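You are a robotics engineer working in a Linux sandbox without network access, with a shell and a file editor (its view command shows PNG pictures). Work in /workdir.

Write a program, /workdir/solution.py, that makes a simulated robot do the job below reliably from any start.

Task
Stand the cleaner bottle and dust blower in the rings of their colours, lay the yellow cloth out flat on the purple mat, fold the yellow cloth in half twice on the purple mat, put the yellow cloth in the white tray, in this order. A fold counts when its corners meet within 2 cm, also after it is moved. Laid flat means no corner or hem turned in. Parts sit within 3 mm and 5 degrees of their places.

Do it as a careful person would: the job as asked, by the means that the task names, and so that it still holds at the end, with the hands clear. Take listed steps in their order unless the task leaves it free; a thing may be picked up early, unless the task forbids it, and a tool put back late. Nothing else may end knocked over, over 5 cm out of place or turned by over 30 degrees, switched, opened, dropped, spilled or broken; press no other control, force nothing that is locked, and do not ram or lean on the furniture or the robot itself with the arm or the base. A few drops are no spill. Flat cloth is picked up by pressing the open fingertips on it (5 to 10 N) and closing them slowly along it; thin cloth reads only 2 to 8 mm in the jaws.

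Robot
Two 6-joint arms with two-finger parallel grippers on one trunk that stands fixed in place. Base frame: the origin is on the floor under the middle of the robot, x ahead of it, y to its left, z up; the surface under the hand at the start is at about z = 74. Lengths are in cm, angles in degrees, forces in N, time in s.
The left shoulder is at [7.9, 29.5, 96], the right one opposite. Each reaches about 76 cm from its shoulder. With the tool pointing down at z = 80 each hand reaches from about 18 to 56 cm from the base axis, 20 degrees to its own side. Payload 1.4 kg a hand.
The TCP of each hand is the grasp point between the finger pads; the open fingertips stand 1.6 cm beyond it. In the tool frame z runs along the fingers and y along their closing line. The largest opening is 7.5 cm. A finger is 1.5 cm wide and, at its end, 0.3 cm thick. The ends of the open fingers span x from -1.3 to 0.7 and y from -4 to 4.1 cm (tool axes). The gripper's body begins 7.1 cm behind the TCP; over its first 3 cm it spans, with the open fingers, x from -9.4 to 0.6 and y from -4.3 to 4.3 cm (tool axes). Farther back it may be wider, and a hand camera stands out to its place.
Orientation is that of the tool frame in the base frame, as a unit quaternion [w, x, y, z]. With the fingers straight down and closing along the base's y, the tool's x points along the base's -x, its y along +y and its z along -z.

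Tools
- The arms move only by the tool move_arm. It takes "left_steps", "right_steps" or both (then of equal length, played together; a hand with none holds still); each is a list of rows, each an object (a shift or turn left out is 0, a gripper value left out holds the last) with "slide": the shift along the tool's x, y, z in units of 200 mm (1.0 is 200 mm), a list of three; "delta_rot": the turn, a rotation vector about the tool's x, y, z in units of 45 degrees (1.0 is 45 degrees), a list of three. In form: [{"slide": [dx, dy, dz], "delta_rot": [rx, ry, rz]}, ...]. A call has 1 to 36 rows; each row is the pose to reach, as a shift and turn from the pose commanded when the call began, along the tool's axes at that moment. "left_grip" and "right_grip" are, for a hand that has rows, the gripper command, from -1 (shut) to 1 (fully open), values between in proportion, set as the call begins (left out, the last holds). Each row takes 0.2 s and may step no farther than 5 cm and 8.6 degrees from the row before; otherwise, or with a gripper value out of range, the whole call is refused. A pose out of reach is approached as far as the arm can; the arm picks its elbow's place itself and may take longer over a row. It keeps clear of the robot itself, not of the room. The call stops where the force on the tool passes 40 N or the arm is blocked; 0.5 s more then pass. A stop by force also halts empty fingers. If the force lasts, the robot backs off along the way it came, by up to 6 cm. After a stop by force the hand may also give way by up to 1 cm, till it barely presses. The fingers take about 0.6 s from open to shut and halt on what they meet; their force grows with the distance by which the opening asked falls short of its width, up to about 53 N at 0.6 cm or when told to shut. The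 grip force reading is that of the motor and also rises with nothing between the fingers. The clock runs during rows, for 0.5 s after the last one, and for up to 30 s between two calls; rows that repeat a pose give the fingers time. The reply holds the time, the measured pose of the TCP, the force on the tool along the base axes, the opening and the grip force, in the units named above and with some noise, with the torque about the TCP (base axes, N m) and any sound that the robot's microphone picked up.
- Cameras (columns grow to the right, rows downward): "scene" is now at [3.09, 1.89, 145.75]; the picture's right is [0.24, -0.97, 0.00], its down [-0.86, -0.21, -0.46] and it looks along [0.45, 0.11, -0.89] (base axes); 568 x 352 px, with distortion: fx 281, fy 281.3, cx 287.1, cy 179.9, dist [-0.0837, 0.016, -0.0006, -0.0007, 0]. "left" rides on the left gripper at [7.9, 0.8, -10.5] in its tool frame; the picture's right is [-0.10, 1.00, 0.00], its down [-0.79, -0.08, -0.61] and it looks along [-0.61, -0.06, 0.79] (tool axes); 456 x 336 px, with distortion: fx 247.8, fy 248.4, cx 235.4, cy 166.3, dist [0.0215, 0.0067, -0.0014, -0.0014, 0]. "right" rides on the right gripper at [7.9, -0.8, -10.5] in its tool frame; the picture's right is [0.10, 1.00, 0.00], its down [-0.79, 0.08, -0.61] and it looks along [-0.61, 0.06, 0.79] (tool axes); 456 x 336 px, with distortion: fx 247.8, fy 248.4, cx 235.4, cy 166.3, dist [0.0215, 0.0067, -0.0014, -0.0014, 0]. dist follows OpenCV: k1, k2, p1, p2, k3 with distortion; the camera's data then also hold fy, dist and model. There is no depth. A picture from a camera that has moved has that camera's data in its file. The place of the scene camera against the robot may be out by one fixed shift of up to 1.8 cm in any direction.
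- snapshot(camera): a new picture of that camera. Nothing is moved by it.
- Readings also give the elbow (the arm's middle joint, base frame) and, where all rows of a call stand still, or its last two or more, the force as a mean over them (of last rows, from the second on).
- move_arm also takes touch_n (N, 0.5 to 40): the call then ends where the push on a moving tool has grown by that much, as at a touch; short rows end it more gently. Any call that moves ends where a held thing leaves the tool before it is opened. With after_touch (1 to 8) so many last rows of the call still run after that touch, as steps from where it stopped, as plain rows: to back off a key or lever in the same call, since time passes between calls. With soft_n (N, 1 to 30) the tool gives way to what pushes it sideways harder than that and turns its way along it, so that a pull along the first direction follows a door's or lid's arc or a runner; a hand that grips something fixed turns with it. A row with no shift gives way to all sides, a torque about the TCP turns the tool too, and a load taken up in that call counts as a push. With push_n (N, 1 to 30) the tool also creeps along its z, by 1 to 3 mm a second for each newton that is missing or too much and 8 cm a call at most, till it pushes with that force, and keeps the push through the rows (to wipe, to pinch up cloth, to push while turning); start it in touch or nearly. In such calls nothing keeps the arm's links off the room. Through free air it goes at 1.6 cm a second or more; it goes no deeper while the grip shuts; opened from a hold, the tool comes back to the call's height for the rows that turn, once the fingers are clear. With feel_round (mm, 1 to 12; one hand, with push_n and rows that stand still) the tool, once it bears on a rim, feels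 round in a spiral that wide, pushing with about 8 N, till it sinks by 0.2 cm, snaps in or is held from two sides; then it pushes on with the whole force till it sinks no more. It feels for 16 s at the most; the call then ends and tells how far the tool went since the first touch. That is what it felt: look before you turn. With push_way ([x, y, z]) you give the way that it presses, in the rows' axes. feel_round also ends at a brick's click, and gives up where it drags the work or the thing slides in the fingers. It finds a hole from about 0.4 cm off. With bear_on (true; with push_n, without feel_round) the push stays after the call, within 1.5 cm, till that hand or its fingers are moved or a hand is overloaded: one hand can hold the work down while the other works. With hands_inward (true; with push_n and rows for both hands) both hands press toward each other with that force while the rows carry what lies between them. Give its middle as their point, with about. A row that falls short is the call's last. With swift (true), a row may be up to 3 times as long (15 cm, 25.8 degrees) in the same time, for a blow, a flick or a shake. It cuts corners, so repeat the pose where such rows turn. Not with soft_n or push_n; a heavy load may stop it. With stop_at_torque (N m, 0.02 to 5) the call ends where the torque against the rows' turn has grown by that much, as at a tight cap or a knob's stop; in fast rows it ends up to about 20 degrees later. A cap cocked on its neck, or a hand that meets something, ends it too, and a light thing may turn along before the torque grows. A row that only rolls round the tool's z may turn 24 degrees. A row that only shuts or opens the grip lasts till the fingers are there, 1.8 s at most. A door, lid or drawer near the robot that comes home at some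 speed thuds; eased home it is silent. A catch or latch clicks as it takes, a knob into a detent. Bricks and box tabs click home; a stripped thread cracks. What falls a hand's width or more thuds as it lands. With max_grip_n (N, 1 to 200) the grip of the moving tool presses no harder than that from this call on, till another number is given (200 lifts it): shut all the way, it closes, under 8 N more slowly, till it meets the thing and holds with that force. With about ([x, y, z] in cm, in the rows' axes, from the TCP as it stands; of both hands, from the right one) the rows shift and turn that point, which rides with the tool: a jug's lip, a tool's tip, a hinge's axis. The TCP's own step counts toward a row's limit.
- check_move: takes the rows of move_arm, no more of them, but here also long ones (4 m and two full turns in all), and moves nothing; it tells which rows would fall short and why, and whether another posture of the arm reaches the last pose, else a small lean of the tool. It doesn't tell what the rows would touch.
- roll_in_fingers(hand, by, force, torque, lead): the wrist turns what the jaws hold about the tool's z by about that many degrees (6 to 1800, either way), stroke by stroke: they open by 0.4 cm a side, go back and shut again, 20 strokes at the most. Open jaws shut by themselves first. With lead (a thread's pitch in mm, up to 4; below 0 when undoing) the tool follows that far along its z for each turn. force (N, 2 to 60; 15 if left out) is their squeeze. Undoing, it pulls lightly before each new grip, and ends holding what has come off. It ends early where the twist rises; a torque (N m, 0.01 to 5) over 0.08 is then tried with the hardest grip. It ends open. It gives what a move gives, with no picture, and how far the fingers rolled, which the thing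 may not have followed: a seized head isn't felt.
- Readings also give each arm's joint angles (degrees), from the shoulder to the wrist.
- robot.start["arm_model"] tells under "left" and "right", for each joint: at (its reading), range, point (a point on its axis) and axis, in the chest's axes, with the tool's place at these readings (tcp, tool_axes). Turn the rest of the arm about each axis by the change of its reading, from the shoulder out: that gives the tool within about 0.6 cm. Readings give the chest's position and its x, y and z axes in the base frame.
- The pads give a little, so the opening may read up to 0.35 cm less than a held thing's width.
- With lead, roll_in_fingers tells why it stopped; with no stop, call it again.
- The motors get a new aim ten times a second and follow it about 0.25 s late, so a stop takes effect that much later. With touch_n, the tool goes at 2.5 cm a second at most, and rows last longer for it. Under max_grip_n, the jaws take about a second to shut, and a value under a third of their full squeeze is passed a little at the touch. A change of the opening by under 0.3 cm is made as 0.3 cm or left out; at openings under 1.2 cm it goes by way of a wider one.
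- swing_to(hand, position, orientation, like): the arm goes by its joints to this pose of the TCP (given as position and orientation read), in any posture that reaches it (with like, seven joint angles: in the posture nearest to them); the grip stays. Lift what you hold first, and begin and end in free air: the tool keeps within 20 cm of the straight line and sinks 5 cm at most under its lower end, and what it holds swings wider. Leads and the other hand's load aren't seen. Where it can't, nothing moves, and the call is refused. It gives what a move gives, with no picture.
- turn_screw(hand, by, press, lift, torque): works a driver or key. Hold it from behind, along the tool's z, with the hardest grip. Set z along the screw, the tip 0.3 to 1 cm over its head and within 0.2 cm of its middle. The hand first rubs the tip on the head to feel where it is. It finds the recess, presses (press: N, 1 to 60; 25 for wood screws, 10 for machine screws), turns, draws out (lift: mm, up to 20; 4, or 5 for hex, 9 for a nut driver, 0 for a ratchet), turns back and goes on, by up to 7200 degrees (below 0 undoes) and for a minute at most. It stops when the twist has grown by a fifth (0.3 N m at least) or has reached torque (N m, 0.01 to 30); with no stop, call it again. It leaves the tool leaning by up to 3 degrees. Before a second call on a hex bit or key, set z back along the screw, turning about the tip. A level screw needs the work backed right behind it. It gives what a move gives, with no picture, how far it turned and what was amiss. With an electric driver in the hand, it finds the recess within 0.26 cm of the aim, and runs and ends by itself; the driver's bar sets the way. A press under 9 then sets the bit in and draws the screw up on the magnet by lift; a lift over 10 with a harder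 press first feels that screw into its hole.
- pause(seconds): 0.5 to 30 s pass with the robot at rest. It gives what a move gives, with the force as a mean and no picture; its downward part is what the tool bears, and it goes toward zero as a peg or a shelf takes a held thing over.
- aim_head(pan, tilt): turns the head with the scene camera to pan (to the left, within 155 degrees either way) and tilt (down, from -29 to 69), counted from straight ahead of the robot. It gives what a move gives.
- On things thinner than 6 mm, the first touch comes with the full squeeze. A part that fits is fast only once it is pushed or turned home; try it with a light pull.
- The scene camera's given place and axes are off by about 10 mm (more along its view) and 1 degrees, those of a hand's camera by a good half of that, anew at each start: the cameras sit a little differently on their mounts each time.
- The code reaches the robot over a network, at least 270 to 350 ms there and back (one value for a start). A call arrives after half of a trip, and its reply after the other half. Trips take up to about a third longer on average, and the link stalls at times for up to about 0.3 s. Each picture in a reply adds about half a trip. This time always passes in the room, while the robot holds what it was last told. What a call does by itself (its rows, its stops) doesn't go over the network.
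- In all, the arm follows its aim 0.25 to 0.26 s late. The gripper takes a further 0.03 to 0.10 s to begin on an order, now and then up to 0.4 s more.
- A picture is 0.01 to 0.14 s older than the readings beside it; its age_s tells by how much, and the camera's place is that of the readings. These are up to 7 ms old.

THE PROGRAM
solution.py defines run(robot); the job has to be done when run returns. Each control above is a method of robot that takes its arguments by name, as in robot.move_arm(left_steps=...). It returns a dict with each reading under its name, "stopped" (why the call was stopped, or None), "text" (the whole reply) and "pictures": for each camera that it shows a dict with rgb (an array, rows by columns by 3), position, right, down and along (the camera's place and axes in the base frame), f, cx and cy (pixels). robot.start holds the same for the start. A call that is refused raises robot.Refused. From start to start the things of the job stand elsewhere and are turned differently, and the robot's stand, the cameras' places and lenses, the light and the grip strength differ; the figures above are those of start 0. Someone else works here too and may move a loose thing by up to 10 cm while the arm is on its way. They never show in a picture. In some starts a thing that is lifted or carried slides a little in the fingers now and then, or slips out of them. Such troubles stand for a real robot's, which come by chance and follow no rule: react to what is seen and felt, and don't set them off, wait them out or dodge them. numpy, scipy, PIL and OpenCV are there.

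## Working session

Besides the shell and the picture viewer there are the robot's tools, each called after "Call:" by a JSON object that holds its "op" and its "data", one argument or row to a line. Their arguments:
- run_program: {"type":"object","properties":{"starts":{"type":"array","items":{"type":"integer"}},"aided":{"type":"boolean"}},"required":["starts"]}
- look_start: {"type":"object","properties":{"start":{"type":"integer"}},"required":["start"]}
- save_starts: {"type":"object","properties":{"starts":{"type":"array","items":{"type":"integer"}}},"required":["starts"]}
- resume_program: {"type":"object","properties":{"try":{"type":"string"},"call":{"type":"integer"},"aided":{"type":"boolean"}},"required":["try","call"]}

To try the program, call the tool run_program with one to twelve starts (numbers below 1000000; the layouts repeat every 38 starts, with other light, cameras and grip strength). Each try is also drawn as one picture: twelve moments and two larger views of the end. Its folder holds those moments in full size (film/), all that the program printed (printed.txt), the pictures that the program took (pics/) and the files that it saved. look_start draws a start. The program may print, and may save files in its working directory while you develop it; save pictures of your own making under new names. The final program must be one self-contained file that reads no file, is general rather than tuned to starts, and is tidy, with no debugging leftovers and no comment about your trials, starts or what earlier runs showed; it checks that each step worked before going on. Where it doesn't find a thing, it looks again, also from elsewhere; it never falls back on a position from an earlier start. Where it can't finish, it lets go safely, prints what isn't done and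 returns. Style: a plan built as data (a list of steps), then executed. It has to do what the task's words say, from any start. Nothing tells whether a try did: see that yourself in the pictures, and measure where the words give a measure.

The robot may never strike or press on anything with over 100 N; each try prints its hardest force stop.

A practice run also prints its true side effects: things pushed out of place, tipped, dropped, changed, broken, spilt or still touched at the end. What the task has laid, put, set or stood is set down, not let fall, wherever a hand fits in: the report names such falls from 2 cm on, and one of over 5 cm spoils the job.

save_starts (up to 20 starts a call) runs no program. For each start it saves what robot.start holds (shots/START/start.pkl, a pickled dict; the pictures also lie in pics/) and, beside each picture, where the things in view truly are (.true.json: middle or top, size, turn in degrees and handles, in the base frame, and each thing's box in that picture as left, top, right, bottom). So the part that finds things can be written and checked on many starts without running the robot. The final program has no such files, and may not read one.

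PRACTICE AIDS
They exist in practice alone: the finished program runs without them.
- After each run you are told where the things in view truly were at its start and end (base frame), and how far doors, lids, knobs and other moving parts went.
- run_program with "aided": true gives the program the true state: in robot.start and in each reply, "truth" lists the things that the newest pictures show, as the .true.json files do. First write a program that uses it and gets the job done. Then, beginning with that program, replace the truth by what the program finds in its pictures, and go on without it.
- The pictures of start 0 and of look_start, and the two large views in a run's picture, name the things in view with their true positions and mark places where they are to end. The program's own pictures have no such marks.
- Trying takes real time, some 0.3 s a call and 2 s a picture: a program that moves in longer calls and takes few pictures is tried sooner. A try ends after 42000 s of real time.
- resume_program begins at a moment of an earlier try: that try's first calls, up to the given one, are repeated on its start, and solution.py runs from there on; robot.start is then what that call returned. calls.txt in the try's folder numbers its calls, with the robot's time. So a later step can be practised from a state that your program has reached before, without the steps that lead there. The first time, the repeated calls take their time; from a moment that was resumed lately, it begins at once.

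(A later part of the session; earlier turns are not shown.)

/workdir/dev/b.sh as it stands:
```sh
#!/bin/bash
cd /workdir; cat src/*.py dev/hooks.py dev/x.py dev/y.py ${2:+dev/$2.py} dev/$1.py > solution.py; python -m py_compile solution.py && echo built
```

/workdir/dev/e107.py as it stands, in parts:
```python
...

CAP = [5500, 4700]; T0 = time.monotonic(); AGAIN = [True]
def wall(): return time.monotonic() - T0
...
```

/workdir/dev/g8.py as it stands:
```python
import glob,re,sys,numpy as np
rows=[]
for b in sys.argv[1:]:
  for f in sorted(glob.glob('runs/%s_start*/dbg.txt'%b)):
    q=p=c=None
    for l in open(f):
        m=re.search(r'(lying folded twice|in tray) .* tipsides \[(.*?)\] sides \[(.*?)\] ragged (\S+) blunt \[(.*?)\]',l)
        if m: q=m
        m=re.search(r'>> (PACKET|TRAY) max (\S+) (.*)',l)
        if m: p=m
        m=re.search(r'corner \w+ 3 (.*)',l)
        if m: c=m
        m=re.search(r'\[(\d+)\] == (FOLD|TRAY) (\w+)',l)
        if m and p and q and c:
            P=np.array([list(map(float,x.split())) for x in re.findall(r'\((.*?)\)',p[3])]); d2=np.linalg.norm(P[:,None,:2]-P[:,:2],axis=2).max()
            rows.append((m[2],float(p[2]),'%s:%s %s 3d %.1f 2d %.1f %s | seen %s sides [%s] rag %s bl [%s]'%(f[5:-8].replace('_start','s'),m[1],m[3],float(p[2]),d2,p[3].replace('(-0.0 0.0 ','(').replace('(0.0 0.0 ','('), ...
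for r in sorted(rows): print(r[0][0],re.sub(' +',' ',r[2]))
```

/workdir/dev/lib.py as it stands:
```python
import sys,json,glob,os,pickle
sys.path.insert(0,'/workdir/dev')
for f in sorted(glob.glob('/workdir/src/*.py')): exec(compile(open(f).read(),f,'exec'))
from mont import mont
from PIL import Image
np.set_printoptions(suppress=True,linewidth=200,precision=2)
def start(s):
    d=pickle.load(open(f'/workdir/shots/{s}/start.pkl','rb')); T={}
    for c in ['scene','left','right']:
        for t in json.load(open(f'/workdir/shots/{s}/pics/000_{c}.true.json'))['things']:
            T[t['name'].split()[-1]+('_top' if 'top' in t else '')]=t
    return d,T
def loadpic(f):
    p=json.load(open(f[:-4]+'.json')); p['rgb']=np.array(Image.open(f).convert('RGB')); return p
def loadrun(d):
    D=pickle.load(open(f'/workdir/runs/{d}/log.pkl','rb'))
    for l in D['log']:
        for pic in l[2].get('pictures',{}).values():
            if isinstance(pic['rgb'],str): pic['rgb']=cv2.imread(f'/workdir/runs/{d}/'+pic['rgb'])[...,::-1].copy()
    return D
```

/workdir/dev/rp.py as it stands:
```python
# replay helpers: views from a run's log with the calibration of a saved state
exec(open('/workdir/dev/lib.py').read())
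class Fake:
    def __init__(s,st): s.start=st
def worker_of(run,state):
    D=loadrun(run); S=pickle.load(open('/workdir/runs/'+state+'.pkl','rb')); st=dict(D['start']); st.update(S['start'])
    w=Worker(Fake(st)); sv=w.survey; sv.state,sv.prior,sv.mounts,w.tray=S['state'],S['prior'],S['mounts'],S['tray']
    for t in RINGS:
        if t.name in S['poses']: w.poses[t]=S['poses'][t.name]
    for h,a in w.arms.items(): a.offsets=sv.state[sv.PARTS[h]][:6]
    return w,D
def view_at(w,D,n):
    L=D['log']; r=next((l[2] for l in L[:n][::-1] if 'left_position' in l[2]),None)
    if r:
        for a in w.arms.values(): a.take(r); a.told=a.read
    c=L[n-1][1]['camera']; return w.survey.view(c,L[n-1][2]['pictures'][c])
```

```bash
cd /workdir && (timeout 500 python dev/mock.py SFT 5 27 2>&1 | tail -12 | cut -c1-200); mkdir -p old/v20 && cp src/*.py old/v20/ && cat src/*.py > solution.py && python -m py_compile solution.py
```

```text
   side 0.0
     bear_down<slide<slide_upper<match_hems<fold_once<step {'left free': '-0.1@1/3'}
     bear_down<slide<slide_upper<match_hems<fold_once<step {'left free': '-0.1@0/1'}
     bear_down<slide_upper<match_hems<fold_once<step {'left free': '-1.0@2/4'}
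     rise<slide_upper<match_hems<fold_once<step {'left free': '-1.0@0/3'}
   side 0.0
   fold1 ok 162s
   fold2 ok 79s
     grip<draw_into_tray<step {'left free': '-0.8@0/1'}
     draw_into_tray<step {'left free': '-0.8@0/6'}
   tray ok 48s
   fetch ok 78s
```

Call:
{"op": "run_program", "data": {
  "starts": [52]
}}

```text
start 52: the program ran to its end; ended at 1089 s after 707 calls; force stops 0; side effects: none; picture: runs/154_start52/film.png
truly, at the start (base frame, cm): blue screen cleaner bottle middle [52.4, -32.3, 81.2], turned 106.0 degrees; red dust blower middle [35.1, -43.9, 80.4], turned 132.0 degrees; yellow cloth middle [13.0, -64.9, 75.8], its own corners [[13.2, -58.9, 74.1], [4.0, -61.0, 74.1], [17.5, -72.0, 74.1], [19.7, -61.0, 74.1]], 27% lying open; purple mat top [44.7, -39.6, 74.0], turned -135.0 degrees; white tray top [59.1, 0.1, 74.4], turned -135.0 degrees; white tray middle [61.9, -2.6, 75.8], turned -135.0 degrees
truly, at the end (base frame, cm): blue screen cleaner bottle middle [63.7, -32.5, 81.2], turned 113.0 degrees; red dust blower middle [35.1, -43.9, 80.4], turned 132.0 degrees; yellow cloth middle [13.0, -64.9, 75.8], its own corners [[13.2, -58.9, 74.1], [4.0, -61.0, 74.1], [17.5, -72.0, 74.1], [19.7, -61.0, 74.1]], 27% lying open; purple mat top [44.7, -39.6, 74.0], turned -135.0 degrees; white tray top [59.1, 0.1, 74.4], turned -135.0 degrees
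Stopped: the cleaner bottle does not stand in its ring. Not done: stand the cleaner bottle in the blue ring; stand the dust blower in the red ring; lay the yellow cloth flat on the mat; fold the yellow cloth in half; fold the yellow cloth in half again; put the yellow cloth in the tray.
```

```bash
cd /workdir && cat dev/g10.py && python dev/g10.py 151 152 153 | cut -c1-200
```

```text
# second fold: what the pinch predicts vs what the packet shows
exec(open('/workdir/dev/rp.py').read())
import re
rows=[]
for b in sys.argv[1:]:
  for f in sorted(glob.glob(f'/workdir/runs/{b}_start*/dbg.txt')):
    run=f.split('/')[-2]; txt=open(f).read()
    if '>> strip' not in txt or not os.path.exists(f'/workdir/runs/{run}/log.pkl'): continue
    D=pickle.load(open(f'/workdir/runs/{run}/log.pkl','rb')); L=D['log']
    p=f'/workdir/runs/{run}/state.txt'; S=pickle.load(open('/workdir/runs/'+(open(p).read() if os.path.exists(p) else run+'/stood')+'.pkl','rb')); st=dict(D['start']); st.update(S['start'])
    w=Worker(Fake(st)); sv=w.survey; sv.state,sv.prior,sv.mounts,w.tray=S['state'],S['prior'],S['mounts'],S['tray']
    for h,a in w.arms.items(): a.offsets=sv.state[sv.PARTS[h]][:6]
    tm=next(t for l in [D['start']]+[x[2] for x in L] for t in l.get('truth',[]) if 'mat' in t['name'] and 'top' in t)
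    def cl(n):
        t=next(t for t in L[n-1][2]['truth'] if 'cloth' in t['name']); C=np.array(t['own_corners'])
        return (C[:,:2]-tm['top'][:2])@turn([0,0,sv.mat_yaw])[:2,:2].T+sv.mat_middle
    def hands(n):
        r=next(l[2] for l in L[:n][::-1] if 'left_position' in l[2]); out={}
        for h,a in w.arms.items():
            a.take(r); P,A=a.pose; out[h]=(P+TIP*A[:,2])[:2]
        return out
    IDX=None; n0=None
    for l in txt.splitlines():
        m=re.match(r'\[(\d+)\]',l)
        if not m: continue
        n=int(m[1])
        if 'corners {' in l: IDX=eval(l.split('corners')[1]); o=[IDX[k] for k in ('TL','BL','BR','TR')]; n0=n; mid={}; np_=None
        if n0 is None: continue
        m=re.search(r'middle (\w+) along (\S+) in (\S+) true along (\S+)',l)
        if m: mid[m[1]]=np.array([float(m[2]),float(m[4])])*SIGN[m[1]]
        if 'pressed left' in l and np_ is None: np_=n
        m=re.search(r'pinched left.*gap (\S+) right.*gap (\S+)',l)
        if m: gaps=m.groups(); ns=n
        m=re.search(r'>> strip L \[(.*?)\] R \[(.*?)\]',l)
        if m and np_ and len(mid)==2:
            C=cl(n0)[o]; ah=unit(C[1]+C[2]-C[0]-C[3]); H=hands(np_); H2=hands(np_+6); M={'left':C[:2].mean(0),'right':C[2:].mean(0)}; sd={'left':length(C[0]-C[1]),'right':length(C[2]-C[3])}
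            for k,h in enumerate(HANDS): rows.append((h,(H[h]-M[h])@ah,'%-8s %s place %5.2f shut %5.2f | seen %5.2f true %5.2f | side %.1f gap %s -> %5.1f'%(run.replace('_start','s'),h[0],(H[h]-M[h])@ah,(H2[h]-M[h])@ah,*mid[h],sd[h],gaps[k],float(m[k+1].split()[0]))))
            n0=None
for r in sorted(rows): print(r[2])
153s29   l place -0.84 shut -0.45 | seen -0.34 true  0.50 | side 34.5 gap 0.21 ->  -0.3
153s30   l place -0.63 shut -0.50 | seen -0.14 true  0.39 | side 34.6 gap 0.24 ->  -0.9
153s26   l place -0.57 shut -0.34 | seen -0.14 true  0.42 | side 33.9 gap 0.25 ->   0.0
153s33   l place -0.45 shut -0.51 | seen -0.38 true -0.00 | side 34.9 gap 0.22 ->  -3.7
153s33   l place -0.36 shut -0.31 | seen -0.46 true -0.11 | side 35.5 gap 0.21 ->  -0.5
153s35   l place -0.31 shut -0.07 | seen -0.17 true  0.11 | side 35.6 gap 0.22 ->   2.9
151s10   l place -0.28 shut -0.29 | seen -0.75 true -0.52 | side 35.2 gap 0.24 ->  -0.7
152s18   l place -0.27 shut  0.18 | seen  0.06 true  0.32 | side 35.6 gap 0.21 ->  -0.7
153s27   l place -0.27 shut  0.13 | seen -0.27 true -0.04 | side 35.3 gap 0.21 ->  -1.3
153s33   l place -0.22 shut -0.25 | seen -0.35 true -0.10 | side 35.2 gap 0.21 ->  -1.1
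153s34   l place -0.21 shut -0.25 | seen  0.10 true  0.23 | side 35.4 gap 0.22 ->   2.8
152s20   l place -0.18 shut -0.24 | seen -0.07 true  0.20 | side 34.6 gap 0.22 ->  -0.4
151s3    l place -0.14 shut -0.07 | seen -0.21 true -0.20 | side 35.1 gap 0.20 ->  -0.5
151s1    l place -0.13 shut -0.19 | seen  0.06 true  0.03 | side 35.5 gap 0.23 ->  -0.7
152s6    l place -0.13 shut  0.14 | seen  0.03 true  0.15 | side 35.5 gap 0.22 ->  -1.0
153s31   l place -0.12 shut -0.20 | seen -0.36 true -0.29 | side 34.4 gap 0.22 ->  -2.3
151s23   l place -0.05 shut  0.36 | seen -0.18 true -0.21 | side 35.5 gap 0.22 ->  -1.2
152s7    l place -0.05 shut -0.11 | seen -0.00 true -0.09 | side 35.1 gap 0.23 ->   0.1
153s29   l place -0.04 shut  0.31 | seen -0.28 true -0.22 | side 35.5 gap 0.21 ->  -0.7
152s11   l place -0.02 shut  0.46 | seen -0.13 true -0.20 | side 33.0 gap 0.22 ->  -1.6
151s2    l place -0.01 shut  0.45 | seen  0.34 true  0.37 | side 35.5 gap 0.22 ->  -0.8
152s24   l place  0.01 shut  0.14 | seen -0.00 true -0.10 | side 35.6 gap 0.23 ->  -0.6
152s19   l place  0.04 shut  0.31 | seen -0.54 true -0.55 | side 35.4 gap 0.23 ->  -0.5
152s4    l place  0.26 shut  0.73 | seen -0.23 true -0.66 | side 34.5 gap 0.20 ->  -2.1
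153s36   l place  0.26 shut  0.56 | seen  0.68 true  0.38 | side 34.4 gap 0.21 ->   4.0
152s17   l place  0.30 shut  0.79 | seen -0.01 true -0.18 | side 35.1 gap 0.21 ->  -0.5
151s21   l place  0.35 shut  0.30 | seen -0.31 true -0.55 | side 34.3 gap 0.22 ->  -2.6
151s5    l place  0.37 shut  0.79 | seen -0.18 true -0.46 | side 34.2 gap 0.21 ->  -1.6
151s16   l place  0.43 shut  0.72 | seen  0.11 true -0.36 | side 34.4 gap 0.23 ->  -0.8
151s8    l place  0.62 shut  0.86 | seen  0.27 true -0.31 | side 35.1 gap 0.23 ->   0.6
153s37   l place  0.76 shut  1.09 | seen  0.35 true -0.33 | side 34.1 gap 0.22 ->   2.8
151s12   l place  0.88 shut  0.90 | seen  0.08 true -0.74 | side 32.8 gap 0.22 ->  -5.9
153s32   l place  1.01 shut  1.28 | seen -0.06 true -1.04 | side 33.5 gap 0.20 ->  -2.2
153s36   l place  1.11 shut  1.43 | seen  0.82 true -0.16 | side 35.3 gap 0.15 ->  -0.7
151s2    r place -1.91 shut -1.86 | seen -2.14 true -0.29 | side 35.2 gap 0.22 ->  -4.6
153s34   r place -1.00 shut -0.62 | seen -0.23 true  0.62 | side 35.2 gap 0.22 ->  -0.0
153s36   r place -0.88 shut -0.79 | seen -0.24 true  0.50 | side 33.8 gap 0.21 ->   0.9
151s21   r place -0.79 shut -0.58 | seen -0.03 true  0.80 | side 34.0 gap 0.22 ->   0.4
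152s6    r place -0.43 shut -0.36 | seen -0.14 true  0.13 | side 35.5 gap 0.22 ->  -1.5
153s37   r place -0.41 shut -0.15 | seen -0.43 true -0.21 | side 34.8 gap 0.22 ->  -0.4
153s27   r place -0.38 shut -0.32 | seen -0.18 true  0.07 | side 34.5 gap 0.23 ->  -0.3
152s11   r place -0.35 shut -0.40 | seen  0.03 true  0.35 | side 35.4 gap 0.22 ->   2.7
153s29   r place -0.24 shut  0.04 | seen -0.17 true -0.04 | side 35.3 gap 0.21 ->  -0.5
151s5    r place -0.21 shut  0.22 | seen -0.12 true -0.02 | side 35.2 gap 0.21 ->  -1.3
152s18   r place -0.21 shut  0.33 | seen  0.12 true  0.34 | side 35.0 gap 0.21 ->  -0.4
152s20   r place -0.16 shut -0.15 | seen -0.44 true -0.18 | side 35.0 gap 0.20 ->  -0.5
153s33   r place -0.14 shut  0.15 | seen -0.04 true  0.02 | side 35.4 gap 0.22 ->  -0.6
153s33   r place -0.12 shut  0.20 | seen -0.05 true -0.01 | side 35.7 gap 0.22 ->   1.6
153s33   r place -0.08 shut  0.44 | seen  0.04 true  0.12 | side 35.5 gap 0.22 ->   0.1
153s26   r place -0.07 shut -0.01 | seen -0.30 true -0.20 | side 35.4 gap 0.23 ->  -0.2
152s19   r place -0.05 shut -0.22 | seen  0.10 true  0.24 | side 35.3 gap 0.19 ->   1.2
153s31   r place -0.02 shut  0.19 | seen -0.08 true -0.19 | side 35.4 gap 0.22 ->  -0.5
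153s35   r place  0.01 shut  0.12 | seen -0.07 true -0.13 | side 35.0 gap 0.22 ->  -0.9
151s10   r place  0.01 shut  0.28 | seen  0.06 true  0.25 | side 35.4 gap 0.22 ->   0.9
152s4    r place  0.02 shut -0.08 | seen  0.02 true  0.04 | side 35.3 gap 0.20 ->  -1.2
151s8    r place  0.02 shut  0.18 | seen  0.01 true  0.06 | side 35.4 gap 0.23 ->  -1.2
152s24   r place  0.04 shut -0.03 | seen -0.29 true -0.38 | side 35.1 gap 0.23 ->  -1.3
151s23   r place  0.06 shut  0.38 | seen  0.00 true -0.11 | side 35.5 gap 0.21 ->  -1.6
152s17   r place  0.11 shut  0.15 | seen -0.21 true -0.37 | side 35.4 gap 0.21 ->  -1.0
151s3    r place  0.15 shut  0.32 | seen  0.10 true -0.18 | side 35.1 gap 0.20 ->  -1.0
151s16   r place  0.16 shut  0.25 | seen  0.02 true -0.16 | side 35.4 gap 0.23 ->  -0.9
153s30   r place  0.18 shut  0.47 | seen  0.11 true -0.09 | side 35.4 gap 0.24 ->  -0.5
153s29   r place  0.20 shut  0.57 | seen -0.24 true -0.42 | side 35.2 gap 0.21 ->  -0.6
151s12   r place  0.23 shut  0.85 | seen -0.02 true -0.18 | side 35.4 gap 0.22 ->  -1.6
153s36   r place  0.30 shut  0.48 | seen -0.25 true -0.61 | side 34.9 gap 0.21 ->  -0.7
151s1    r place  0.33 shut  0.68 | seen  0.45 true -0.09 | side 34.5 gap 0.21 ->  -1.2
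152s7    r place  0.35 shut  0.72 | seen  0.41 true  0.21 | side 35.0 gap 0.23 ->  -1.2
153s32   r place  0.57 shut  0.88 | seen  0.42 true -0.27 | side 34.5 gap 0.20 ->  -1.1
```

```bash
cd /workdir && sed -i 's/CAP = \[5500, 4700\]/CAP = [4700, 3700]/' dev/e107.py && bash dev/b.sh e107
```

```text
built
```

Call:
{"op": "run_program", "data": {
  "starts": [38,39,40,41,42,43,44,45,46,47,48,49],
  "aided": true
}}

```text
start 38: the program ran to its end; ended at 1290 s after 624 calls; force stops 0; side effects: none; picture: runs/155_start38/film.png
truly, at the start (base frame, cm): blue screen cleaner bottle middle [42.9, 16.1, 81.2], turned -69.0 degrees; red dust blower middle [60.9, 7.5, 80.4], turned 2.0 degrees; yellow cloth middle [43.9, -23.8, 75.8], its own corners [[37.6, -19.3, 74.1], [36.0, -30.8, 74.1], [51.3, -24.1, 74.1], [43.5, -15.6, 74.5]], 25% lying open; purple mat top [54.6, 8.6, 74.0], turned -90.0 degrees; white tray top [36.8, 46.9, 74.4], turned -90.0 degrees; white tray middle [40.6, 46.9, 75.8], turned -90.0 degrees; red-taped hard disk middle [37.6, 74.8, 79.6], turned -90.0 degrees; disk holder middle [37.6, 74.8, 75.6], turned -90.0 degrees
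truly, at the end (base frame, cm): blue screen cleaner bottle middle [53.0, 51.9, 81.6], turned -22.0 degrees; red dust blower middle [52.9, 41.9, 80.8], turned 69.0 degrees; yellow cloth middle [37.2, 47.2, 74.8], its own corners [[28.7, 38.0, 74.5], [28.9, 37.9, 75.3], [28.5, 40.1, 75.3], [28.9, 39.3, 74.5]], 26% lying open; purple mat top [54.6, 8.6, 74.0], turned -90.0 degrees; white tray top [36.8, 46.9, 74.4], turned -90.0 degrees; white tray middle [40.6, 46.9, 75.8], turned -90.0 degrees; disk holder middle [37.6, 74.8, 75.6], turned -90.0 degrees
Once more, since the corners of the yellow cloth do not meet: lay the yellow cloth flat on the mat.

start 39: the program ran to its end; ended at 1419 s after 661 calls; force stops 0; side effects: none; picture: runs/155_start39/film.png
truly, at the start (base frame, cm): blue screen cleaner bottle middle [46.8, 6.0, 81.2], turned 112.0 degrees; red dust blower middle [38.6, 17.0, 80.4], turned -73.0 degrees; yellow cloth middle [43.0, -30.8, 75.8], its own corners [[37.9, -27.2, 74.1], [36.4, -37.6, 74.4], [53.3, -30.5, 74.1], [43.7, -23.0, 74.1]], 26% lying open; purple mat top [49.6, -1.4, 74.0], turned -90.0 degrees; white tray top [31.8, 36.9, 74.4], turned -90.0 degrees; white tray middle [35.6, 36.9, 75.8], turned -90.0 degrees; red-taped hard disk middle [32.6, 64.8, 79.6], turned -90.0 degrees; disk holder middle [32.6, 64.8, 75.6], turned -90.0 degrees; disk dock middle [32.6, 84.8, 80.7], turned -90.0 degrees
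truly, at the end (base frame, cm): blue screen cleaner bottle middle [48.1, 42.7, 81.6], turned 160.0 degrees; red dust blower middle [48.6, 32.7, 80.8], turned -3.0 degrees; yellow cloth middle [32.6, 38.6, 74.8], its own corners [[24.4, 30.6, 76.2], [25.0, 30.0, 76.2], [24.1, 29.7, 74.5], [24.6, 30.7, 74.5]], 27% lying open; purple mat top [49.6, -1.4, 74.0], turned -90.0 degrees; white tray top [32.1, 37.3, 74.4], turned -88.0 degrees; white tray middle [36.0, 37.4, 75.8], turned -88.0 degrees; red-taped hard disk middle [32.6, 64.8, 79.6], turned -90.0 degrees; disk holder middle [32.6, 64.8, 75.6], turned -90.0 degrees; hard disk middle [32.6, 78.2, 80.4], turned -90.0 degrees
Once more, since the corners of the yellow cloth do not meet: lay the yellow cloth flat on the mat.

start 40: the program ran to its end; ended at 1153 s after 490 calls; force stops 0; side effects: none; picture: runs/155_start40/film.png
truly, at the start (base frame, cm): blue screen cleaner bottle middle [45.7, 18.4, 81.2], turned -124.0 degrees; red dust blower middle [41.2, 10.5, 80.4], turned -105.0 degrees; yellow cloth middle [36.3, -31.6, 75.8], its own corners [[31.9, -27.4, 74.1], [27.0, -36.3, 75.2], [46.6, -33.2, 74.1], [37.3, -23.4, 74.1]], 25% lying open; purple mat top [49.6, 8.6, 74.0], turned -90.0 degrees; white tray top [31.8, 46.9, 74.4], turned -90.0 degrees; white tray middle [35.6, 46.9, 75.8], turned -90.0 degrees
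truly, at the end (base frame, cm): blue screen cleaner bottle middle [47.9, 51.9, 81.6], turned -21.0 degrees; red dust blower middle [47.9, 41.8, 80.8], turned -60.0 degrees; yellow cloth middle [58.0, 10.8, 74.7], its own corners [[62.8, -13.0, 74.1], [58.0, 16.2, 75.0], [45.4, 29.6, 75.4], [50.6, 14.3, 74.1]], 33% lying open; purple mat top [49.6, 8.6, 74.0], turned -90.0 degrees; white tray top [31.8, 46.9, 74.4], turned -90.0 degrees; white tray middle [35.6, 46.9, 75.8], turned -90.0 degrees; disk holder middle [32.6, 74.8, 75.6], turned -90.0 degrees
Once more, since the corners of the yellow cloth do not meet: lay the yellow cloth flat on the mat.
Stopped: time cap. Not done: lay the yellow cloth flat on the mat; fold the yellow cloth in half; fold the yellow cloth in half again; put the yellow cloth in the tray.

start 41: the program ran to its end; ended at 1198 s after 549 calls; force stops 0; side effects: none; picture: runs/155_start41/film.png
truly, at the start (base frame, cm): blue screen cleaner bottle middle [47.9, 4.4, 81.2], turned 11.0 degrees; red dust blower middle [39.9, 13.2, 80.4], turned -119.0 degrees; yellow cloth middle [41.8, -27.1, 75.7], its own corners [[37.3, -22.7, 74.1], [34.2, -32.4, 74.1], [46.9, -29.4, 74.5], [43.5, -18.8, 74.1]], 26% lying open; white tray top [31.8, 41.9, 74.4], turned -90.0 degrees; white tray middle [35.6, 41.9, 75.8], turned -90.0 degrees
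truly, at the end (base frame, cm): blue screen cleaner bottle middle [47.9, 47.0, 81.6], turned 49.0 degrees; red dust blower middle [48.1, 36.7, 80.8], turned -68.0 degrees; yellow cloth middle [32.3, 43.3, 74.8], its own corners [[23.7, 34.9, 74.6], [23.7, 35.0, 75.7], [23.8, 35.3, 75.7], [23.8, 35.4, 74.5]], 27% lying open; purple mat top [49.6, 3.6, 74.0], turned -90.0 degrees; white tray top [31.8, 41.9, 74.4], turned -90.0 degrees; white tray middle [35.6, 41.9, 75.8], turned -90.0 degrees; red-taped hard disk middle [32.6, 69.8, 79.6], turned -90.0 degrees; disk holder middle [32.6, 69.8, 75.6], turned -90.0 degrees
Once more, since again: lay the yellow cloth flat on the mat.

start 42: the program ran to its end; ended at 1298 s after 583 calls; force stops 0; side effects: none; picture: runs/155_start42/film.png
truly, at the start (base frame, cm): blue screen cleaner bottle middle [49.1, 24.4, 81.2], turned 36.0 degrees; red dust blower middle [50.1, 7.2, 80.4], turned 51.0 degrees; yellow cloth middle [43.4, -26.6, 75.7], its own corners [[40.2, -21.3, 74.1], [33.9, -28.8, 74.3], [50.4, -29.6, 74.1], [47.3, -19.0, 74.1]], 27% lying open; purple mat top [54.6, 8.6, 74.0], turned -90.0 degrees; white tray top [36.8, 46.9, 74.4], turned -90.0 degrees; white tray middle [40.6, 46.9, 75.8], turned -90.0 degrees; red-taped hard disk middle [37.6, 74.8, 79.6], turned -90.0 degrees; disk holder middle [37.6, 74.8, 75.6], turned -90.0 degrees; hard disk middle [37.6, 88.2, 80.4], turned -90.0 degrees
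truly, at the end (base frame, cm): blue screen cleaner bottle middle [53.1, 52.0, 81.6], turned 69.0 degrees; red dust blower middle [53.0, 42.0, 80.8], turned 93.0 degrees; yellow cloth middle [50.2, 5.6, 74.4], its own corners [[36.2, 25.9, 74.1], [57.8, 17.7, 74.4], [60.9, -14.6, 76.2], [35.3, -7.1, 75.4]], 79% lying open; purple mat top [54.6, 8.6, 74.0], turned -90.0 degrees; white tray top [36.8, 46.9, 74.4], turned -90.0 degrees; white tray middle [40.6, 46.9, 75.8], turned -90.0 degrees; disk holder middle [37.6, 74.8, 75.6], turned -90.0 degrees
Once more, since the yellow cloth did not come along: lay the yellow cloth flat on the mat.
Stopped: time cap. Not done: lay the yellow cloth flat on the mat; fold the yellow cloth in half; fold the yellow cloth in half again; put the yellow cloth in the tray.

start 43: the program ran to its end; ended at 1271 s after 559 calls; force stops 0; side effects: none; picture: runs/155_start43/film.png
truly, at the start (base frame, cm): blue screen cleaner bottle middle [48.3, 19.9, 81.2], turned -175.0 degrees; red dust blower middle [52.3, 8.8, 80.4], turned -170.0 degrees; yellow cloth middle [49.4, -29.4, 75.9], its own corners [[48.5, -23.5, 74.1], [39.1, -29.7, 74.3], [54.5, -33.3, 74.1], [53.4, -23.1, 75.4]], 24% lying open; purple mat top [59.6, 3.6, 74.0], turned -90.0 degrees; white tray top [41.8, 41.9, 74.4], turned -90.0 degrees; white tray middle [45.6, 41.9, 75.8], turned -90.0 degrees; red-taped hard disk middle [42.6, 69.8, 79.6], turned -90.0 degrees; disk holder middle [42.6, 69.8, 75.6], turned -90.0 degrees; hard disk middle [42.6, 83.2, 80.4], turned -90.0 degrees
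truly, at the end (base frame, cm): blue screen cleaner bottle middle [57.9, 46.8, 81.6], turned -143.0 degrees; red dust blower middle [58.0, 36.9, 80.8], turned -137.0 degrees; yellow cloth middle [41.0, 42.5, 74.8], its own corners [[32.4, 34.5, 74.5], [34.3, 35.6, 75.0], [32.7, 34.7, 76.7], [33.7, 35.8, 74.8]], 26% lying open; purple mat top [59.6, 3.6, 74.0], turned -90.0 degrees; white tray top [41.7, 41.9, 74.4], turned -90.0 degrees; white tray middle [45.6, 41.9, 75.8], turned -90.0 degrees; red-taped hard disk middle [42.6, 69.8, 79.6], turned -90.0 degrees; disk holder middle [42.6, 69.8, 75.6], turned -90.0 degrees

start 44: the program ran to its end; ended at 1406 s after 673 calls; force stops 0; side effects: none; picture: runs/155_start44/film.png
truly, at the start (base frame, cm): blue screen cleaner bottle middle [49.2, 10.1, 81.2], turned 89.0 degrees; red dust blower middle [37.9, 0.4, 80.4], turned 87.0 degrees; yellow cloth middle [39.1, -34.7, 75.8], its own corners [[34.4, -30.3, 74.1], [31.2, -40.1, 74.1], [46.5, -34.6, 74.1], [38.6, -27.0, 74.7]], 25% lying open; purple mat top [49.6, -1.4, 74.0], turned -90.0 degrees; white tray top [31.8, 36.9, 74.4], turned -90.0 degrees; white tray middle [35.6, 36.9, 75.8], turned -90.0 degrees; red-taped hard disk middle [32.6, 64.8, 79.6], turned -90.0 degrees; disk holder middle [32.6, 64.8, 75.6], turned -90.0 degrees; hard disk middle [32.6, 78.2, 80.4], turned -90.0 degrees; blue hold-down bar middle [32.6, 84.8, 86.1], turned -90.0 degrees
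truly, at the end (base frame, cm): blue screen cleaner bottle middle [47.9, 42.0, 81.6], turned 133.0 degrees; red dust blower middle [48.0, 32.1, 80.8], turned 135.0 degrees; yellow cloth middle [32.0, 38.0, 74.8], its own corners [[23.0, 29.7, 75.1], [23.6, 30.0, 75.3], [23.6, 30.2, 74.5], [23.8, 29.7, 74.5]], 26% lying open; purple mat top [49.6, -1.4, 74.0], turned -90.0 degrees; white tray top [31.8, 36.9, 74.4], turned -90.0 degrees; white tray middle [35.6, 36.9, 75.8], turned -90.0 degrees; red-taped hard disk middle [32.6, 64.8, 79.6], turned -90.0 degrees; disk holder middle [32.6, 64.8, 75.6], turned -90.0 degrees; hard disk middle [32.6, 78.2, 80.4], turned -90.0 degrees
Once more, since again: lay the yellow cloth flat on the mat.

start 45: the program ran to its end; ended at 1225 s after 574 calls; force stops 0; side effects: none; picture: runs/155_start45/film.png
truly, at the start (base frame, cm): blue screen cleaner bottle middle [50.0, 16.2, 81.2], turned -26.0 degrees; red dust blower middle [31.4, 22.7, 80.4], turned 3.0 degrees; yellow cloth middle [47.6, -32.1, 75.9], its own corners [[46.0, -26.2, 74.1], [38.4, -33.7, 74.1], [53.2, -36.9, 74.1], [50.0, -25.2, 74.6]], 25% lying open; purple mat top [49.6, 3.6, 74.0], turned -90.0 degrees; white tray top [31.8, 41.9, 74.4], turned -90.0 degrees; white tray middle [35.6, 41.9, 75.8], turned -90.0 degrees; red-taped hard disk middle [32.6, 69.8, 79.6], turned -90.0 degrees; disk holder middle [32.6, 69.8, 75.6], turned -90.0 degrees
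truly, at the end (base frame, cm): blue screen cleaner bottle middle [47.9, 46.9, 81.6], turned 12.0 degrees; red dust blower middle [48.1, 36.8, 80.8], turned 61.0 degrees; yellow cloth middle [49.2, 2.1, 74.5], its own corners [[53.8, -6.8, 76.3], [53.2, -9.7, 74.1], [54.7, -10.0, 74.3], [53.4, -6.1, 74.3]], 28% lying open; purple mat top [49.6, 3.6, 74.0], turned -90.0 degrees; white tray top [31.8, 41.9, 74.4], turned -90.0 degrees; white tray middle [35.6, 41.9, 75.8], turned -90.0 degrees; red-taped hard disk middle [32.6, 69.8, 79.6], turned -90.0 degrees; disk holder middle [32.6, 69.8, 75.6], turned -90.0 degrees
Once more, since the corners of the yellow cloth do not meet: lay the yellow cloth flat on the mat.
Once more, since the corners of the yellow cloth do not meet: lay the yellow cloth flat on the mat.
Stopped: time cap. Not done: lay the yellow cloth flat on the mat; fold the yellow cloth in half; fold the yellow cloth in half again; put the yellow cloth in the tray.

start 46: the program ran to its end; ended at 1378 s after 631 calls; force stops 0; side effects: none; picture: runs/155_start46/film.png
truly, at the start (base frame, cm): blue screen cleaner bottle middle [37.3, 6.0, 81.2], turned -162.0 degrees; red dust blower middle [41.3, 19.5, 80.4], turned -7.0 degrees; yellow cloth middle [39.0, -26.7, 75.8], its own corners [[33.2, -24.3, 74.1], [33.0, -34.9, 74.1], [47.1, -24.6, 74.1], [37.1, -18.3, 74.4]], 30% lying open; purple mat top [54.6, 8.6, 74.0], turned -90.0 degrees; white tray top [36.8, 46.9, 74.4], turned -90.0 degrees; white tray middle [40.6, 46.9, 75.8], turned -90.0 degrees; red-taped hard disk middle [37.6, 74.8, 79.6], turned -90.0 degrees; disk holder middle [37.6, 74.8, 75.6], turned -90.0 degrees; hard disk middle [37.6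, 88.2, 80.4], turned -90.0 degrees
truly, at the end (base frame, cm): blue screen cleaner bottle middle [52.9, 51.7, 81.6], turned -101.0 degrees; red dust blower middle [53.2, 42.0, 80.8], turned 23.0 degrees; yellow cloth middle [44.1, 6.0, 74.2], its own corners [[31.8, -13.6, 74.1], [24.1, 20.5, 74.6], [59.1, 26.0, 74.6], [64.3, -9.1, 74.6]], 96% lying open; purple mat top [54.6, 8.6, 74.0], turned -90.0 degrees; white tray top [36.8, 46.9, 74.4], turned -90.0 degrees; white tray middle [40.6, 46.9, 75.8], turned -90.0 degrees; disk holder middle [37.6, 74.8, 75.6], turned -90.0 degrees
Once more, since the corners of the yellow cloth do not meet: lay the yellow cloth flat on the mat.
Stopped: time cap. Not done: lay the yellow cloth flat on the mat; fold the yellow cloth in half; fold the yellow cloth in half again; put the yellow cloth in the tray.

start 47: the program ran to its end; ended at 1313 s after 615 calls; force stops 0; side effects: none; picture: runs/155_start47/film.png
truly, at the start (base frame, cm): blue screen cleaner bottle middle [41.1, 13.7, 81.2], turned -42.0 degrees; red dust blower middle [38.4, 1.0, 80.4], turned -60.0 degrees; yellow cloth middle [43.7, -37.0, 76.0], its own corners [[39.2, -33.6, 74.1], [36.5, -43.1, 74.1], [51.5, -36.6, 74.1], [42.5, -29.6, 76.3]], 24% lying open; purple mat top [49.6, 3.6, 74.0], turned -90.0 degrees; white tray top [31.8, 41.9, 74.4], turned -90.0 degrees; white tray middle [35.6, 41.9, 75.8], turned -90.0 degrees
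truly, at the end (base frame, cm): blue screen cleaner bottle middle [47.8, 46.9, 81.6], turned 5.0 degrees; red dust blower middle [47.8, 37.0, 80.8], turned 8.0 degrees; yellow cloth middle [46.5, 2.6, 74.7], its own corners [[51.3, -8.2, 74.1], [50.5, -8.8, 74.1], [54.0, -6.7, 74.9], [49.2, -7.9, 74.1]], 26% lying open; purple mat top [49.6, 3.6, 74.0], turned -90.0 degrees; white tray top [31.8, 41.9, 74.4], turned -90.0 degrees; white tray middle [35.6, 41.9, 75.8], turned -90.0 degrees; disk holder middle [32.6, 69.8, 75.6], turned -90.0 degrees
Once more, since again: lay the yellow cloth flat on the mat.
Once more, since the corners of the yellow cloth do not meet: lay the yellow cloth flat on the mat.
Stopped: time cap. Not done: lay the yellow cloth flat on the mat; fold the yellow cloth in half; fold the yellow cloth in half again; put the yellow cloth in the tray.

start 48: the program ran to its end; ended at 1176 s after 551 calls; force stops 0; side effects: none; picture: runs/155_start48/film.png
truly, at the start (base frame, cm): blue screen cleaner bottle middle [44.1, 12.4, 81.2], turned 177.0 degrees; red dust blower middle [30.5, 4.3, 80.4], turned -28.0 degrees; yellow cloth middle [37.2, -32.0, 75.9], its own corners [[34.8, -26.1, 74.1], [27.2, -32.1, 74.5], [42.1, -36.5, 74.1], [40.3, -25.7, 74.1]], 25% lying open; purple mat top [49.6, 3.6, 74.0], turned -90.0 degrees; white tray top [31.8, 41.9, 74.4], turned -90.0 degrees; white tray middle [35.6, 41.9, 75.8], turned -90.0 degrees
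truly, at the end (base frame, cm): blue screen cleaner bottle middle [48.1, 47.0, 81.6], turned -133.0 degrees; red dust blower middle [48.0, 37.0, 80.8], turned 76.0 degrees; yellow cloth middle [51.5, -0.7, 74.5], its own corners [[36.1, -17.5, 74.9], [63.2, -15.1, 74.1], [58.1, 13.1, 74.6], [36.8, 17.2, 75.7]], 75% lying open; purple mat top [49.6, 3.6, 74.0], turned -90.0 degrees; white tray top [31.8, 41.9, 74.4], turned -90.0 degrees; white tray middle [35.6, 41.9, 75.8], turned -90.0 degrees; red-taped hard disk middle [32.6, 69.8, 79.6], turned -90.0 degrees; disk holder middle [32.6, 69.8, 75.6], turned -90.0 degrees
Once more, since the corners of the yellow cloth do not meet: lay the yellow cloth flat on the mat.
Stopped: time cap. Not done: lay the yellow cloth flat on the mat; fold the yellow cloth in half; fold the yellow cloth in half again; put the yellow cloth in the tray.

start 49: the program ran to its end; ended at 1203 s after 543 calls; force stops 0; side effects: none; picture: runs/155_start49/film.png
truly, at the start (base frame, cm): blue screen cleaner bottle middle [43.2, -5.4, 81.2], turned 118.0 degrees; red dust blower middle [47.1, 7.5, 80.4], turned 110.0 degrees; yellow cloth middle [51.2, -30.3, 75.8], its own corners [[46.9, -26.7, 74.1], [43.6, -37.4, 74.9], [58.3, -29.8, 74.1], [52.0, -20.5, 74.1]], 28% lying open; purple mat top [59.6, 3.6, 74.0], turned -90.0 degrees; white tray top [41.8, 41.9, 74.4], turned -90.0 degrees; white tray middle [45.6, 41.9, 75.8], turned -90.0 degrees
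truly, at the end (base frame, cm): blue screen cleaner bottle middle [57.9, 46.8, 81.6], turned -180.0 degrees; red dust blower middle [57.9, 36.9, 80.8], turned 148.0 degrees; yellow cloth middle [54.6, 4.7, 74.6], its own corners [[62.2, -18.9, 75.1], [50.6, 12.8, 74.4], [49.5, 17.3, 74.3], [36.6, 1.0, 74.1]], 57% lying open; purple mat top [59.6, 3.6, 74.0], turned -90.0 degrees; white tray top [41.8, 41.9, 74.4], turned -90.0 degrees; white tray middle [45.6, 41.9, 75.8], turned -90.0 degrees; red-taped hard disk middle [42.6, 69.8, 79.6], turned -90.0 degrees; disk holder middle [42.6, 69.8, 75.6], turned -90.0 degrees
Once more, since again: lay the yellow cloth flat on the mat.
Stopped: time cap. Not done: lay the yellow cloth flat on the mat; fold the yellow cloth in half; fold the yellow cloth in half again; put the yellow cloth in the tray.
```

```bash
cd /workdir && python dev/g8.py 155 | cut -c1-170; cat dev/seq.sh; bash dev/seq.sh 155
```

```text
F 155s44:328 ok 3d 1.2 2d 1.1 (0.1) (0.9 -0.1 0.1) (1.1 -0.1 0.6) (0.1 -0.2 0.7) | seen [0.65 1.1 ] 1.28 sides [17.2 18. 18.3 17.8] rag 0.6 bl [0.2 0.8 0.8 0.3]
F 155s44:649 ok 3d 1.3 2d 1.1 (0.1) (1.0 -0.1 0.1) (0.8 0.8 0.7) (0.6 0.3 0.9) | seen [0.95 0.95] 1.34 sides [17.7 17.9 18.3 18.2] rag 0.5 bl [0.6 0.3 0.7 0.4]
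F 155s41:525 ok 3d 1.6 2d 1.1 (0.1) (1.0 0.2 0.2) (1.1 0.1 1.3) (0.8 -0.2 1.2) | seen [0.8 0.8] 1.13 sides [17.2 17.7 18.4 17.8] rag 0.5 bl [0.2 0.7 0.7 0.4]
F 155s41:297 ok 3d 1.7 2d 1.7 (0.1) (1.6 -0.5 0.1) (1.5 0.1 0.6) (1.2 -0.3 0.7) | seen [0.9 0.95] 1.31 sides [17.8 17.8 17.9 17.9] rag 0.8 bl [0. 1.1 0.8 0.2]
F 155s38:600 ok 3d 1.7 2d 1.5 (0.1) (1.4 0.5 0.1) (1.5 0.3 0.8) (0.6 -0.4 1.0) | seen [1.5 1.2] 1.92 sides [18.3 17.6 18.1 18. ] rag 0.5 bl [0. 0.4 0.7 0.4]
F 155s47:343 ok 3d 1.8 2d 1.3 (0.1) (0.7 0.2 0.1) (1.1 0.6 1.3) (0.7 -0.3 1.1) | seen [1.5 0.9] 1.75 sides [17.7 17.4 17.9 18. ] rag 0.6 bl [0.2 0.4 0.7 0.2]
F 155s49:454 ok 3d 1.9 2d 1.7 (0.1) (0.5 0.1 0.3) (1.2 -0.5 0.2) (0.7 -1.5 0.9) | seen [1.95 1.05] 2.21 sides [17.5 17.7 18.1 18.2] rag 0.6 bl [0.4 0.3 0.5 1. ]
F 155s45:302 BAD 3d 2.0 2d 0.6 (0.1) (0.3 -0.4 1.0) (0.3 -0.1 1.2) (-0.1 -0.5 2.0) | seen [0.85 1.4 ] 1.64 sides [16.4 17.7 18.2 17.6] rag 0.7 bl [0.6 0.1 1. 0.5]
F 155s48:379 BAD 3d 2.2 2d 2.1 (0.1) (0.7 1.0 0.4) (1.0 1.8 0.4) (0.8 -0.3 0.8) | seen [2.6 0.7] 2.69 sides [16.9 17.3 17.6 18.6] rag 0.7 bl [0.4 0.4 0.8 0.6]
F 155s39:637 ok 3d 2.3 2d 1.5 (0.2) (1.3 0.8 0.1) (1.1 -0.2 1.8) (0.3 0.1 2.1) | seen [1.55 1.7 ] 2.30 sides [18.3 18.1 18.1 17.6] rag 0.6 bl [0.1 0.7 0.8 0.4]
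F 155s39:300 BAD 3d 2.4 2d 2.4 (0.1) (0.7 1.1 0.1) (0.9 2.2 0.2) (0.2 0.3 0.6) | seen [2.35 1.35] 2.71 sides [18.4 17.3 18.2 18. ] rag 0.9 bl [0.1 0.5 1. 0.4]
F 155s43:534 ok 3d 3.4 2d 2.7 (1.1) (1.8 1.6 0.1) (1.4 -0.3 1.3) (2.2 1.6 3.1) | seen [1.15 1.55] 1.93 sides [17.9 17.7 18.6 17.8] rag 0.4 bl [0.2 0.5 0.5 0.6]
F 155s46:383 BAD 3d 3.4 2d 3.4 (0.1) (1.7 0.9 0.1) (2.1 2.7 0.2) (0.9 2.5 0.7) | seen [0.7 1.35] 1.52 sides [18.8 17.5 18. 18.7] rag 1.1 bl [0.9 1.1 0.5 0.3]
F 155s38:391 BAD 3d 3.8 2d 3.8 (0.1) (1.2 1.0 0.1) (1.1 3.6 0.1) (0.7 1.9 0.3) | seen [3.5 1.35] 3.75 sides [18.5 17.9 17.9 18.1] rag 0.6 bl [0.3 0.7 0.6 0.7]
F 155s45:571 BAD 3d 4.1 2d 4.0 (0.1) (1.5 -0.1 0.3) (-0.7 -3.5 0.3) (-0.2 -3.0 2.3) | seen [3.95 3.1 ] 5.02 sides [18. 18.2 19.1 19.3] rag 1.7 bl [2.2 1.1 1. 0.7]
F 155s40:403 BAD 3d 4.6 2d 4.6 (0.3) (0.8 4.5 0.1) (-0.3 3.7 0.3) (-1.1 3.7 0.5) | seen [1.55 2.4 ] 2.86 sides [18.6 17.4 17.9 18.8] rag 0.7 bl [1. 0.9 0.7 0.8]
F 155s47:612 BAD 3d 5.0 2d 4.9 (0.1) (2.1 -0.3 0.1) (1.5 0.5 0.1) (4.3 -2.4 0.9) | seen [3.8 0.5] 3.83 sides [18.3 17.7 19.2 18.2] rag 1.7 bl [0.5 0.9 1.1 2.3]
T 155s44:672 ok 3d 1.0 2d 0.8 (0.5) (0.5 -0.2 0.5) (0.5 0.6 1.1) (0.2 -0.0 1.3) | seen [0.9 0.95] 1.31 sides [17.6 17.4 18. 17.9] rag 0.5 bl [0.4 0.5 0.8 0.5]
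T 155s41:320 ok 3d 1.1 2d 1.0 (0.5) (0.0 -0.3 0.7) (-0.1 0.4 1.2) (-0.7 0.4 1.2) | seen [0.6 1.4] 1.52 sides [17.7 17.7 17.7 17.6] rag 0.8 bl [0.1 0.7 0.8 0.8]
T 155s41:548 ok 3d 1.3 2d 0.5 (0.5) (0.5 0.1 0.6) (0.4 0.1 1.7) (0.1 0.0 1.7) | seen [0.65 0.65] 0.92 sides [17.9 17.5 17.9 17.7] rag 0.7 bl [0.5 0.3 0.8 0.4]
T 155s44:351 ok 3d 1.4 2d 1.3 (0.5) (1.0 -0.1 0.5) (1.3 -0.1 0.9) (0.7 -0.3 1.1) | seen [0.7 0.7] 0.99 sides [17.3 17.6 17.5 17.7] rag 0.9 bl [0.4 0.6 1.1 0.3]
T 155s49:477 ok 3d 1.4 2d 1.4 (0.5) (0.8 -0.2 0.6) (1.2 -0.7 0.6) (-0.0 -0.8 1.3) | seen [1.2 1.65] 2.04 sides [17.8 17.3 19.2 18.2] rag 0.8 bl [0.5 0.5 1.2 0.6]
T 155s47:366 ok 3d 1.6 2d 0.9 (0.5) (0.2 -0.1 0.5) (0.7 0.2 1.9) (0.4 -0.6 1.7) | seen [1.5 0.8] 1.70 sides [18. 17.6 18.6 17.7] rag 0.6 bl [0.3 0.4 0.8 0.9]
T 155s39:660 ok 3d 1.9 2d 1.2 (0.5) (1.0 0.6 0.5) (0.7 -0.4 2.2) (0.1 0.2 2.2) | seen [1.1 1.6] 1.94 sides [17.8 17.9 19.3 18.2] rag 0.9 bl [0.7 0.6 1.3 0.2]
T 155s38:623 ok 3d 2.3 2d 2.2 (0.5) (1.3 0.2 0.5) (1.4 0.0 1.3) (-0.8 0.4 1.3) | seen [0.7 2.2] 2.31 sides [18.1 17.7 18.8 17.7] rag 1.3 bl [0.6 0.6 1.6 0.3]
T 155s43:558 ok 3d 2.5 2d 2.2 (0.8) (1.3 1.3 0.5) (0.2 -0.6 1.0) (1.1 1.0 2.7) | seen [1.35 1.35] 1.91 sides [17.8 17.4 18.1 18.3] rag 0.4 bl [0.7 0.4 0.6 0.6]
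#!/bin/bash
for d in /workdir/runs/$1_start*; do echo -n "s${d##*start}: "; grep -h "^\[[0-9]*\] -- \(trail\|lay\|open_out\|stretch\|smooth\|fetch\|fold_once\)\|flat?\|SETBACK" $d/dbg.txt | sed -E 's/^\[([0-9]+)\] +(-- )?//; s/flat\? (True|False) share 0?([0-9.]+).*/\2/; s/^trail.*/t/; s/^lay_roughly.*/r/; s/^open_out.*t=/O@/; s/^lay \(-1.*False.*/L-/; s/^lay \(1.*False.*/L+/; s/^lay \(.*True.*/Lf/; s/^stretch.*done.*/s/; s/^smooth.*done.*/m/; s/.*NOT REACHED.*/x/; s/^fold_once.*t=/FOLD@/; s/^!! SETBACK.*/!/' | tr '\n' ' '; echo; done
s38: .25 O@197 t t r .76 L- s .76 s .91 s .93 s .99 FOLD@540 ! .26 O@787 t t r .77 L- s 1.00 FOLD@1022 
s39: .25 O@176 t t r .79 L- s 1.00 FOLD@396 ! .26 O@620 t t r r .84 L- s .80 s .83 s 1.00 FOLD@985 
s40: .25 O@170 t t r r r t r r .81 L- s .82 s .81 s .99 FOLD@681 ! .26 O@906 t t r t t r .34 
s41: .26 O@174 t t r .78 L- s .97 s 1.00 FOLD@432 ! .25 O@668 fetch () t=685 .31 O@708 t t r r .78 L- s 1.00 FOLD@964 
s42: .27 O@188 t t r t t r t r .73 L- s .74 s .75 s .83 s .98 s .98 s 1.00 FOLD@794 ! .13 O@1077 t t t r r .80 
s43: .24 O@213 t t r t r r r t t r t r .34 O@646 t t r r .84 L- s .81 s 1.00 FOLD@949 
s44: .26 O@175 t t r .94 L- s .99 FOLD@387 ! .25 O@695 fetch () t=709 .27 O@730 t t r r .72 L- s .72 s .87 s .98 s 1.00 FOLD@1108 
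s45: .25 O@169 t t r .67 L- s .99 FOLD@393 ! .24 O@638 t t r .80 L- s .77 s .88 s .99 FOLD@972 ! 
s46: .30 O@225 t t r .62 L- s .96 s 1.00 FOLD@488 ! .26 O@804 t t r r t r r .84 L- s .84 s .91 s .96 s .96 s .97 s .97 .97 
s47: .24 O@170 t t r .82 L- s .62 s .63 s 1.01 FOLD@461 ! .26 O@762 fetch () t=779 .22 O@800 t t r .62 L- s 1.01 FOLD@1044 ! 
s48: .24 O@187 t t r .78 L- s .98 s .98 m .98 FOLD@459 ! .25 O@726 t t ! .48 O@859 t t r r r t r r .75 .75 
s49: .28 O@183 t t t r r .83 L- s .82 s .82 s 1.00 FOLD@610 ! .26 O@1019 fetch () t=1038 .21 O@1060 t t r .59 
```

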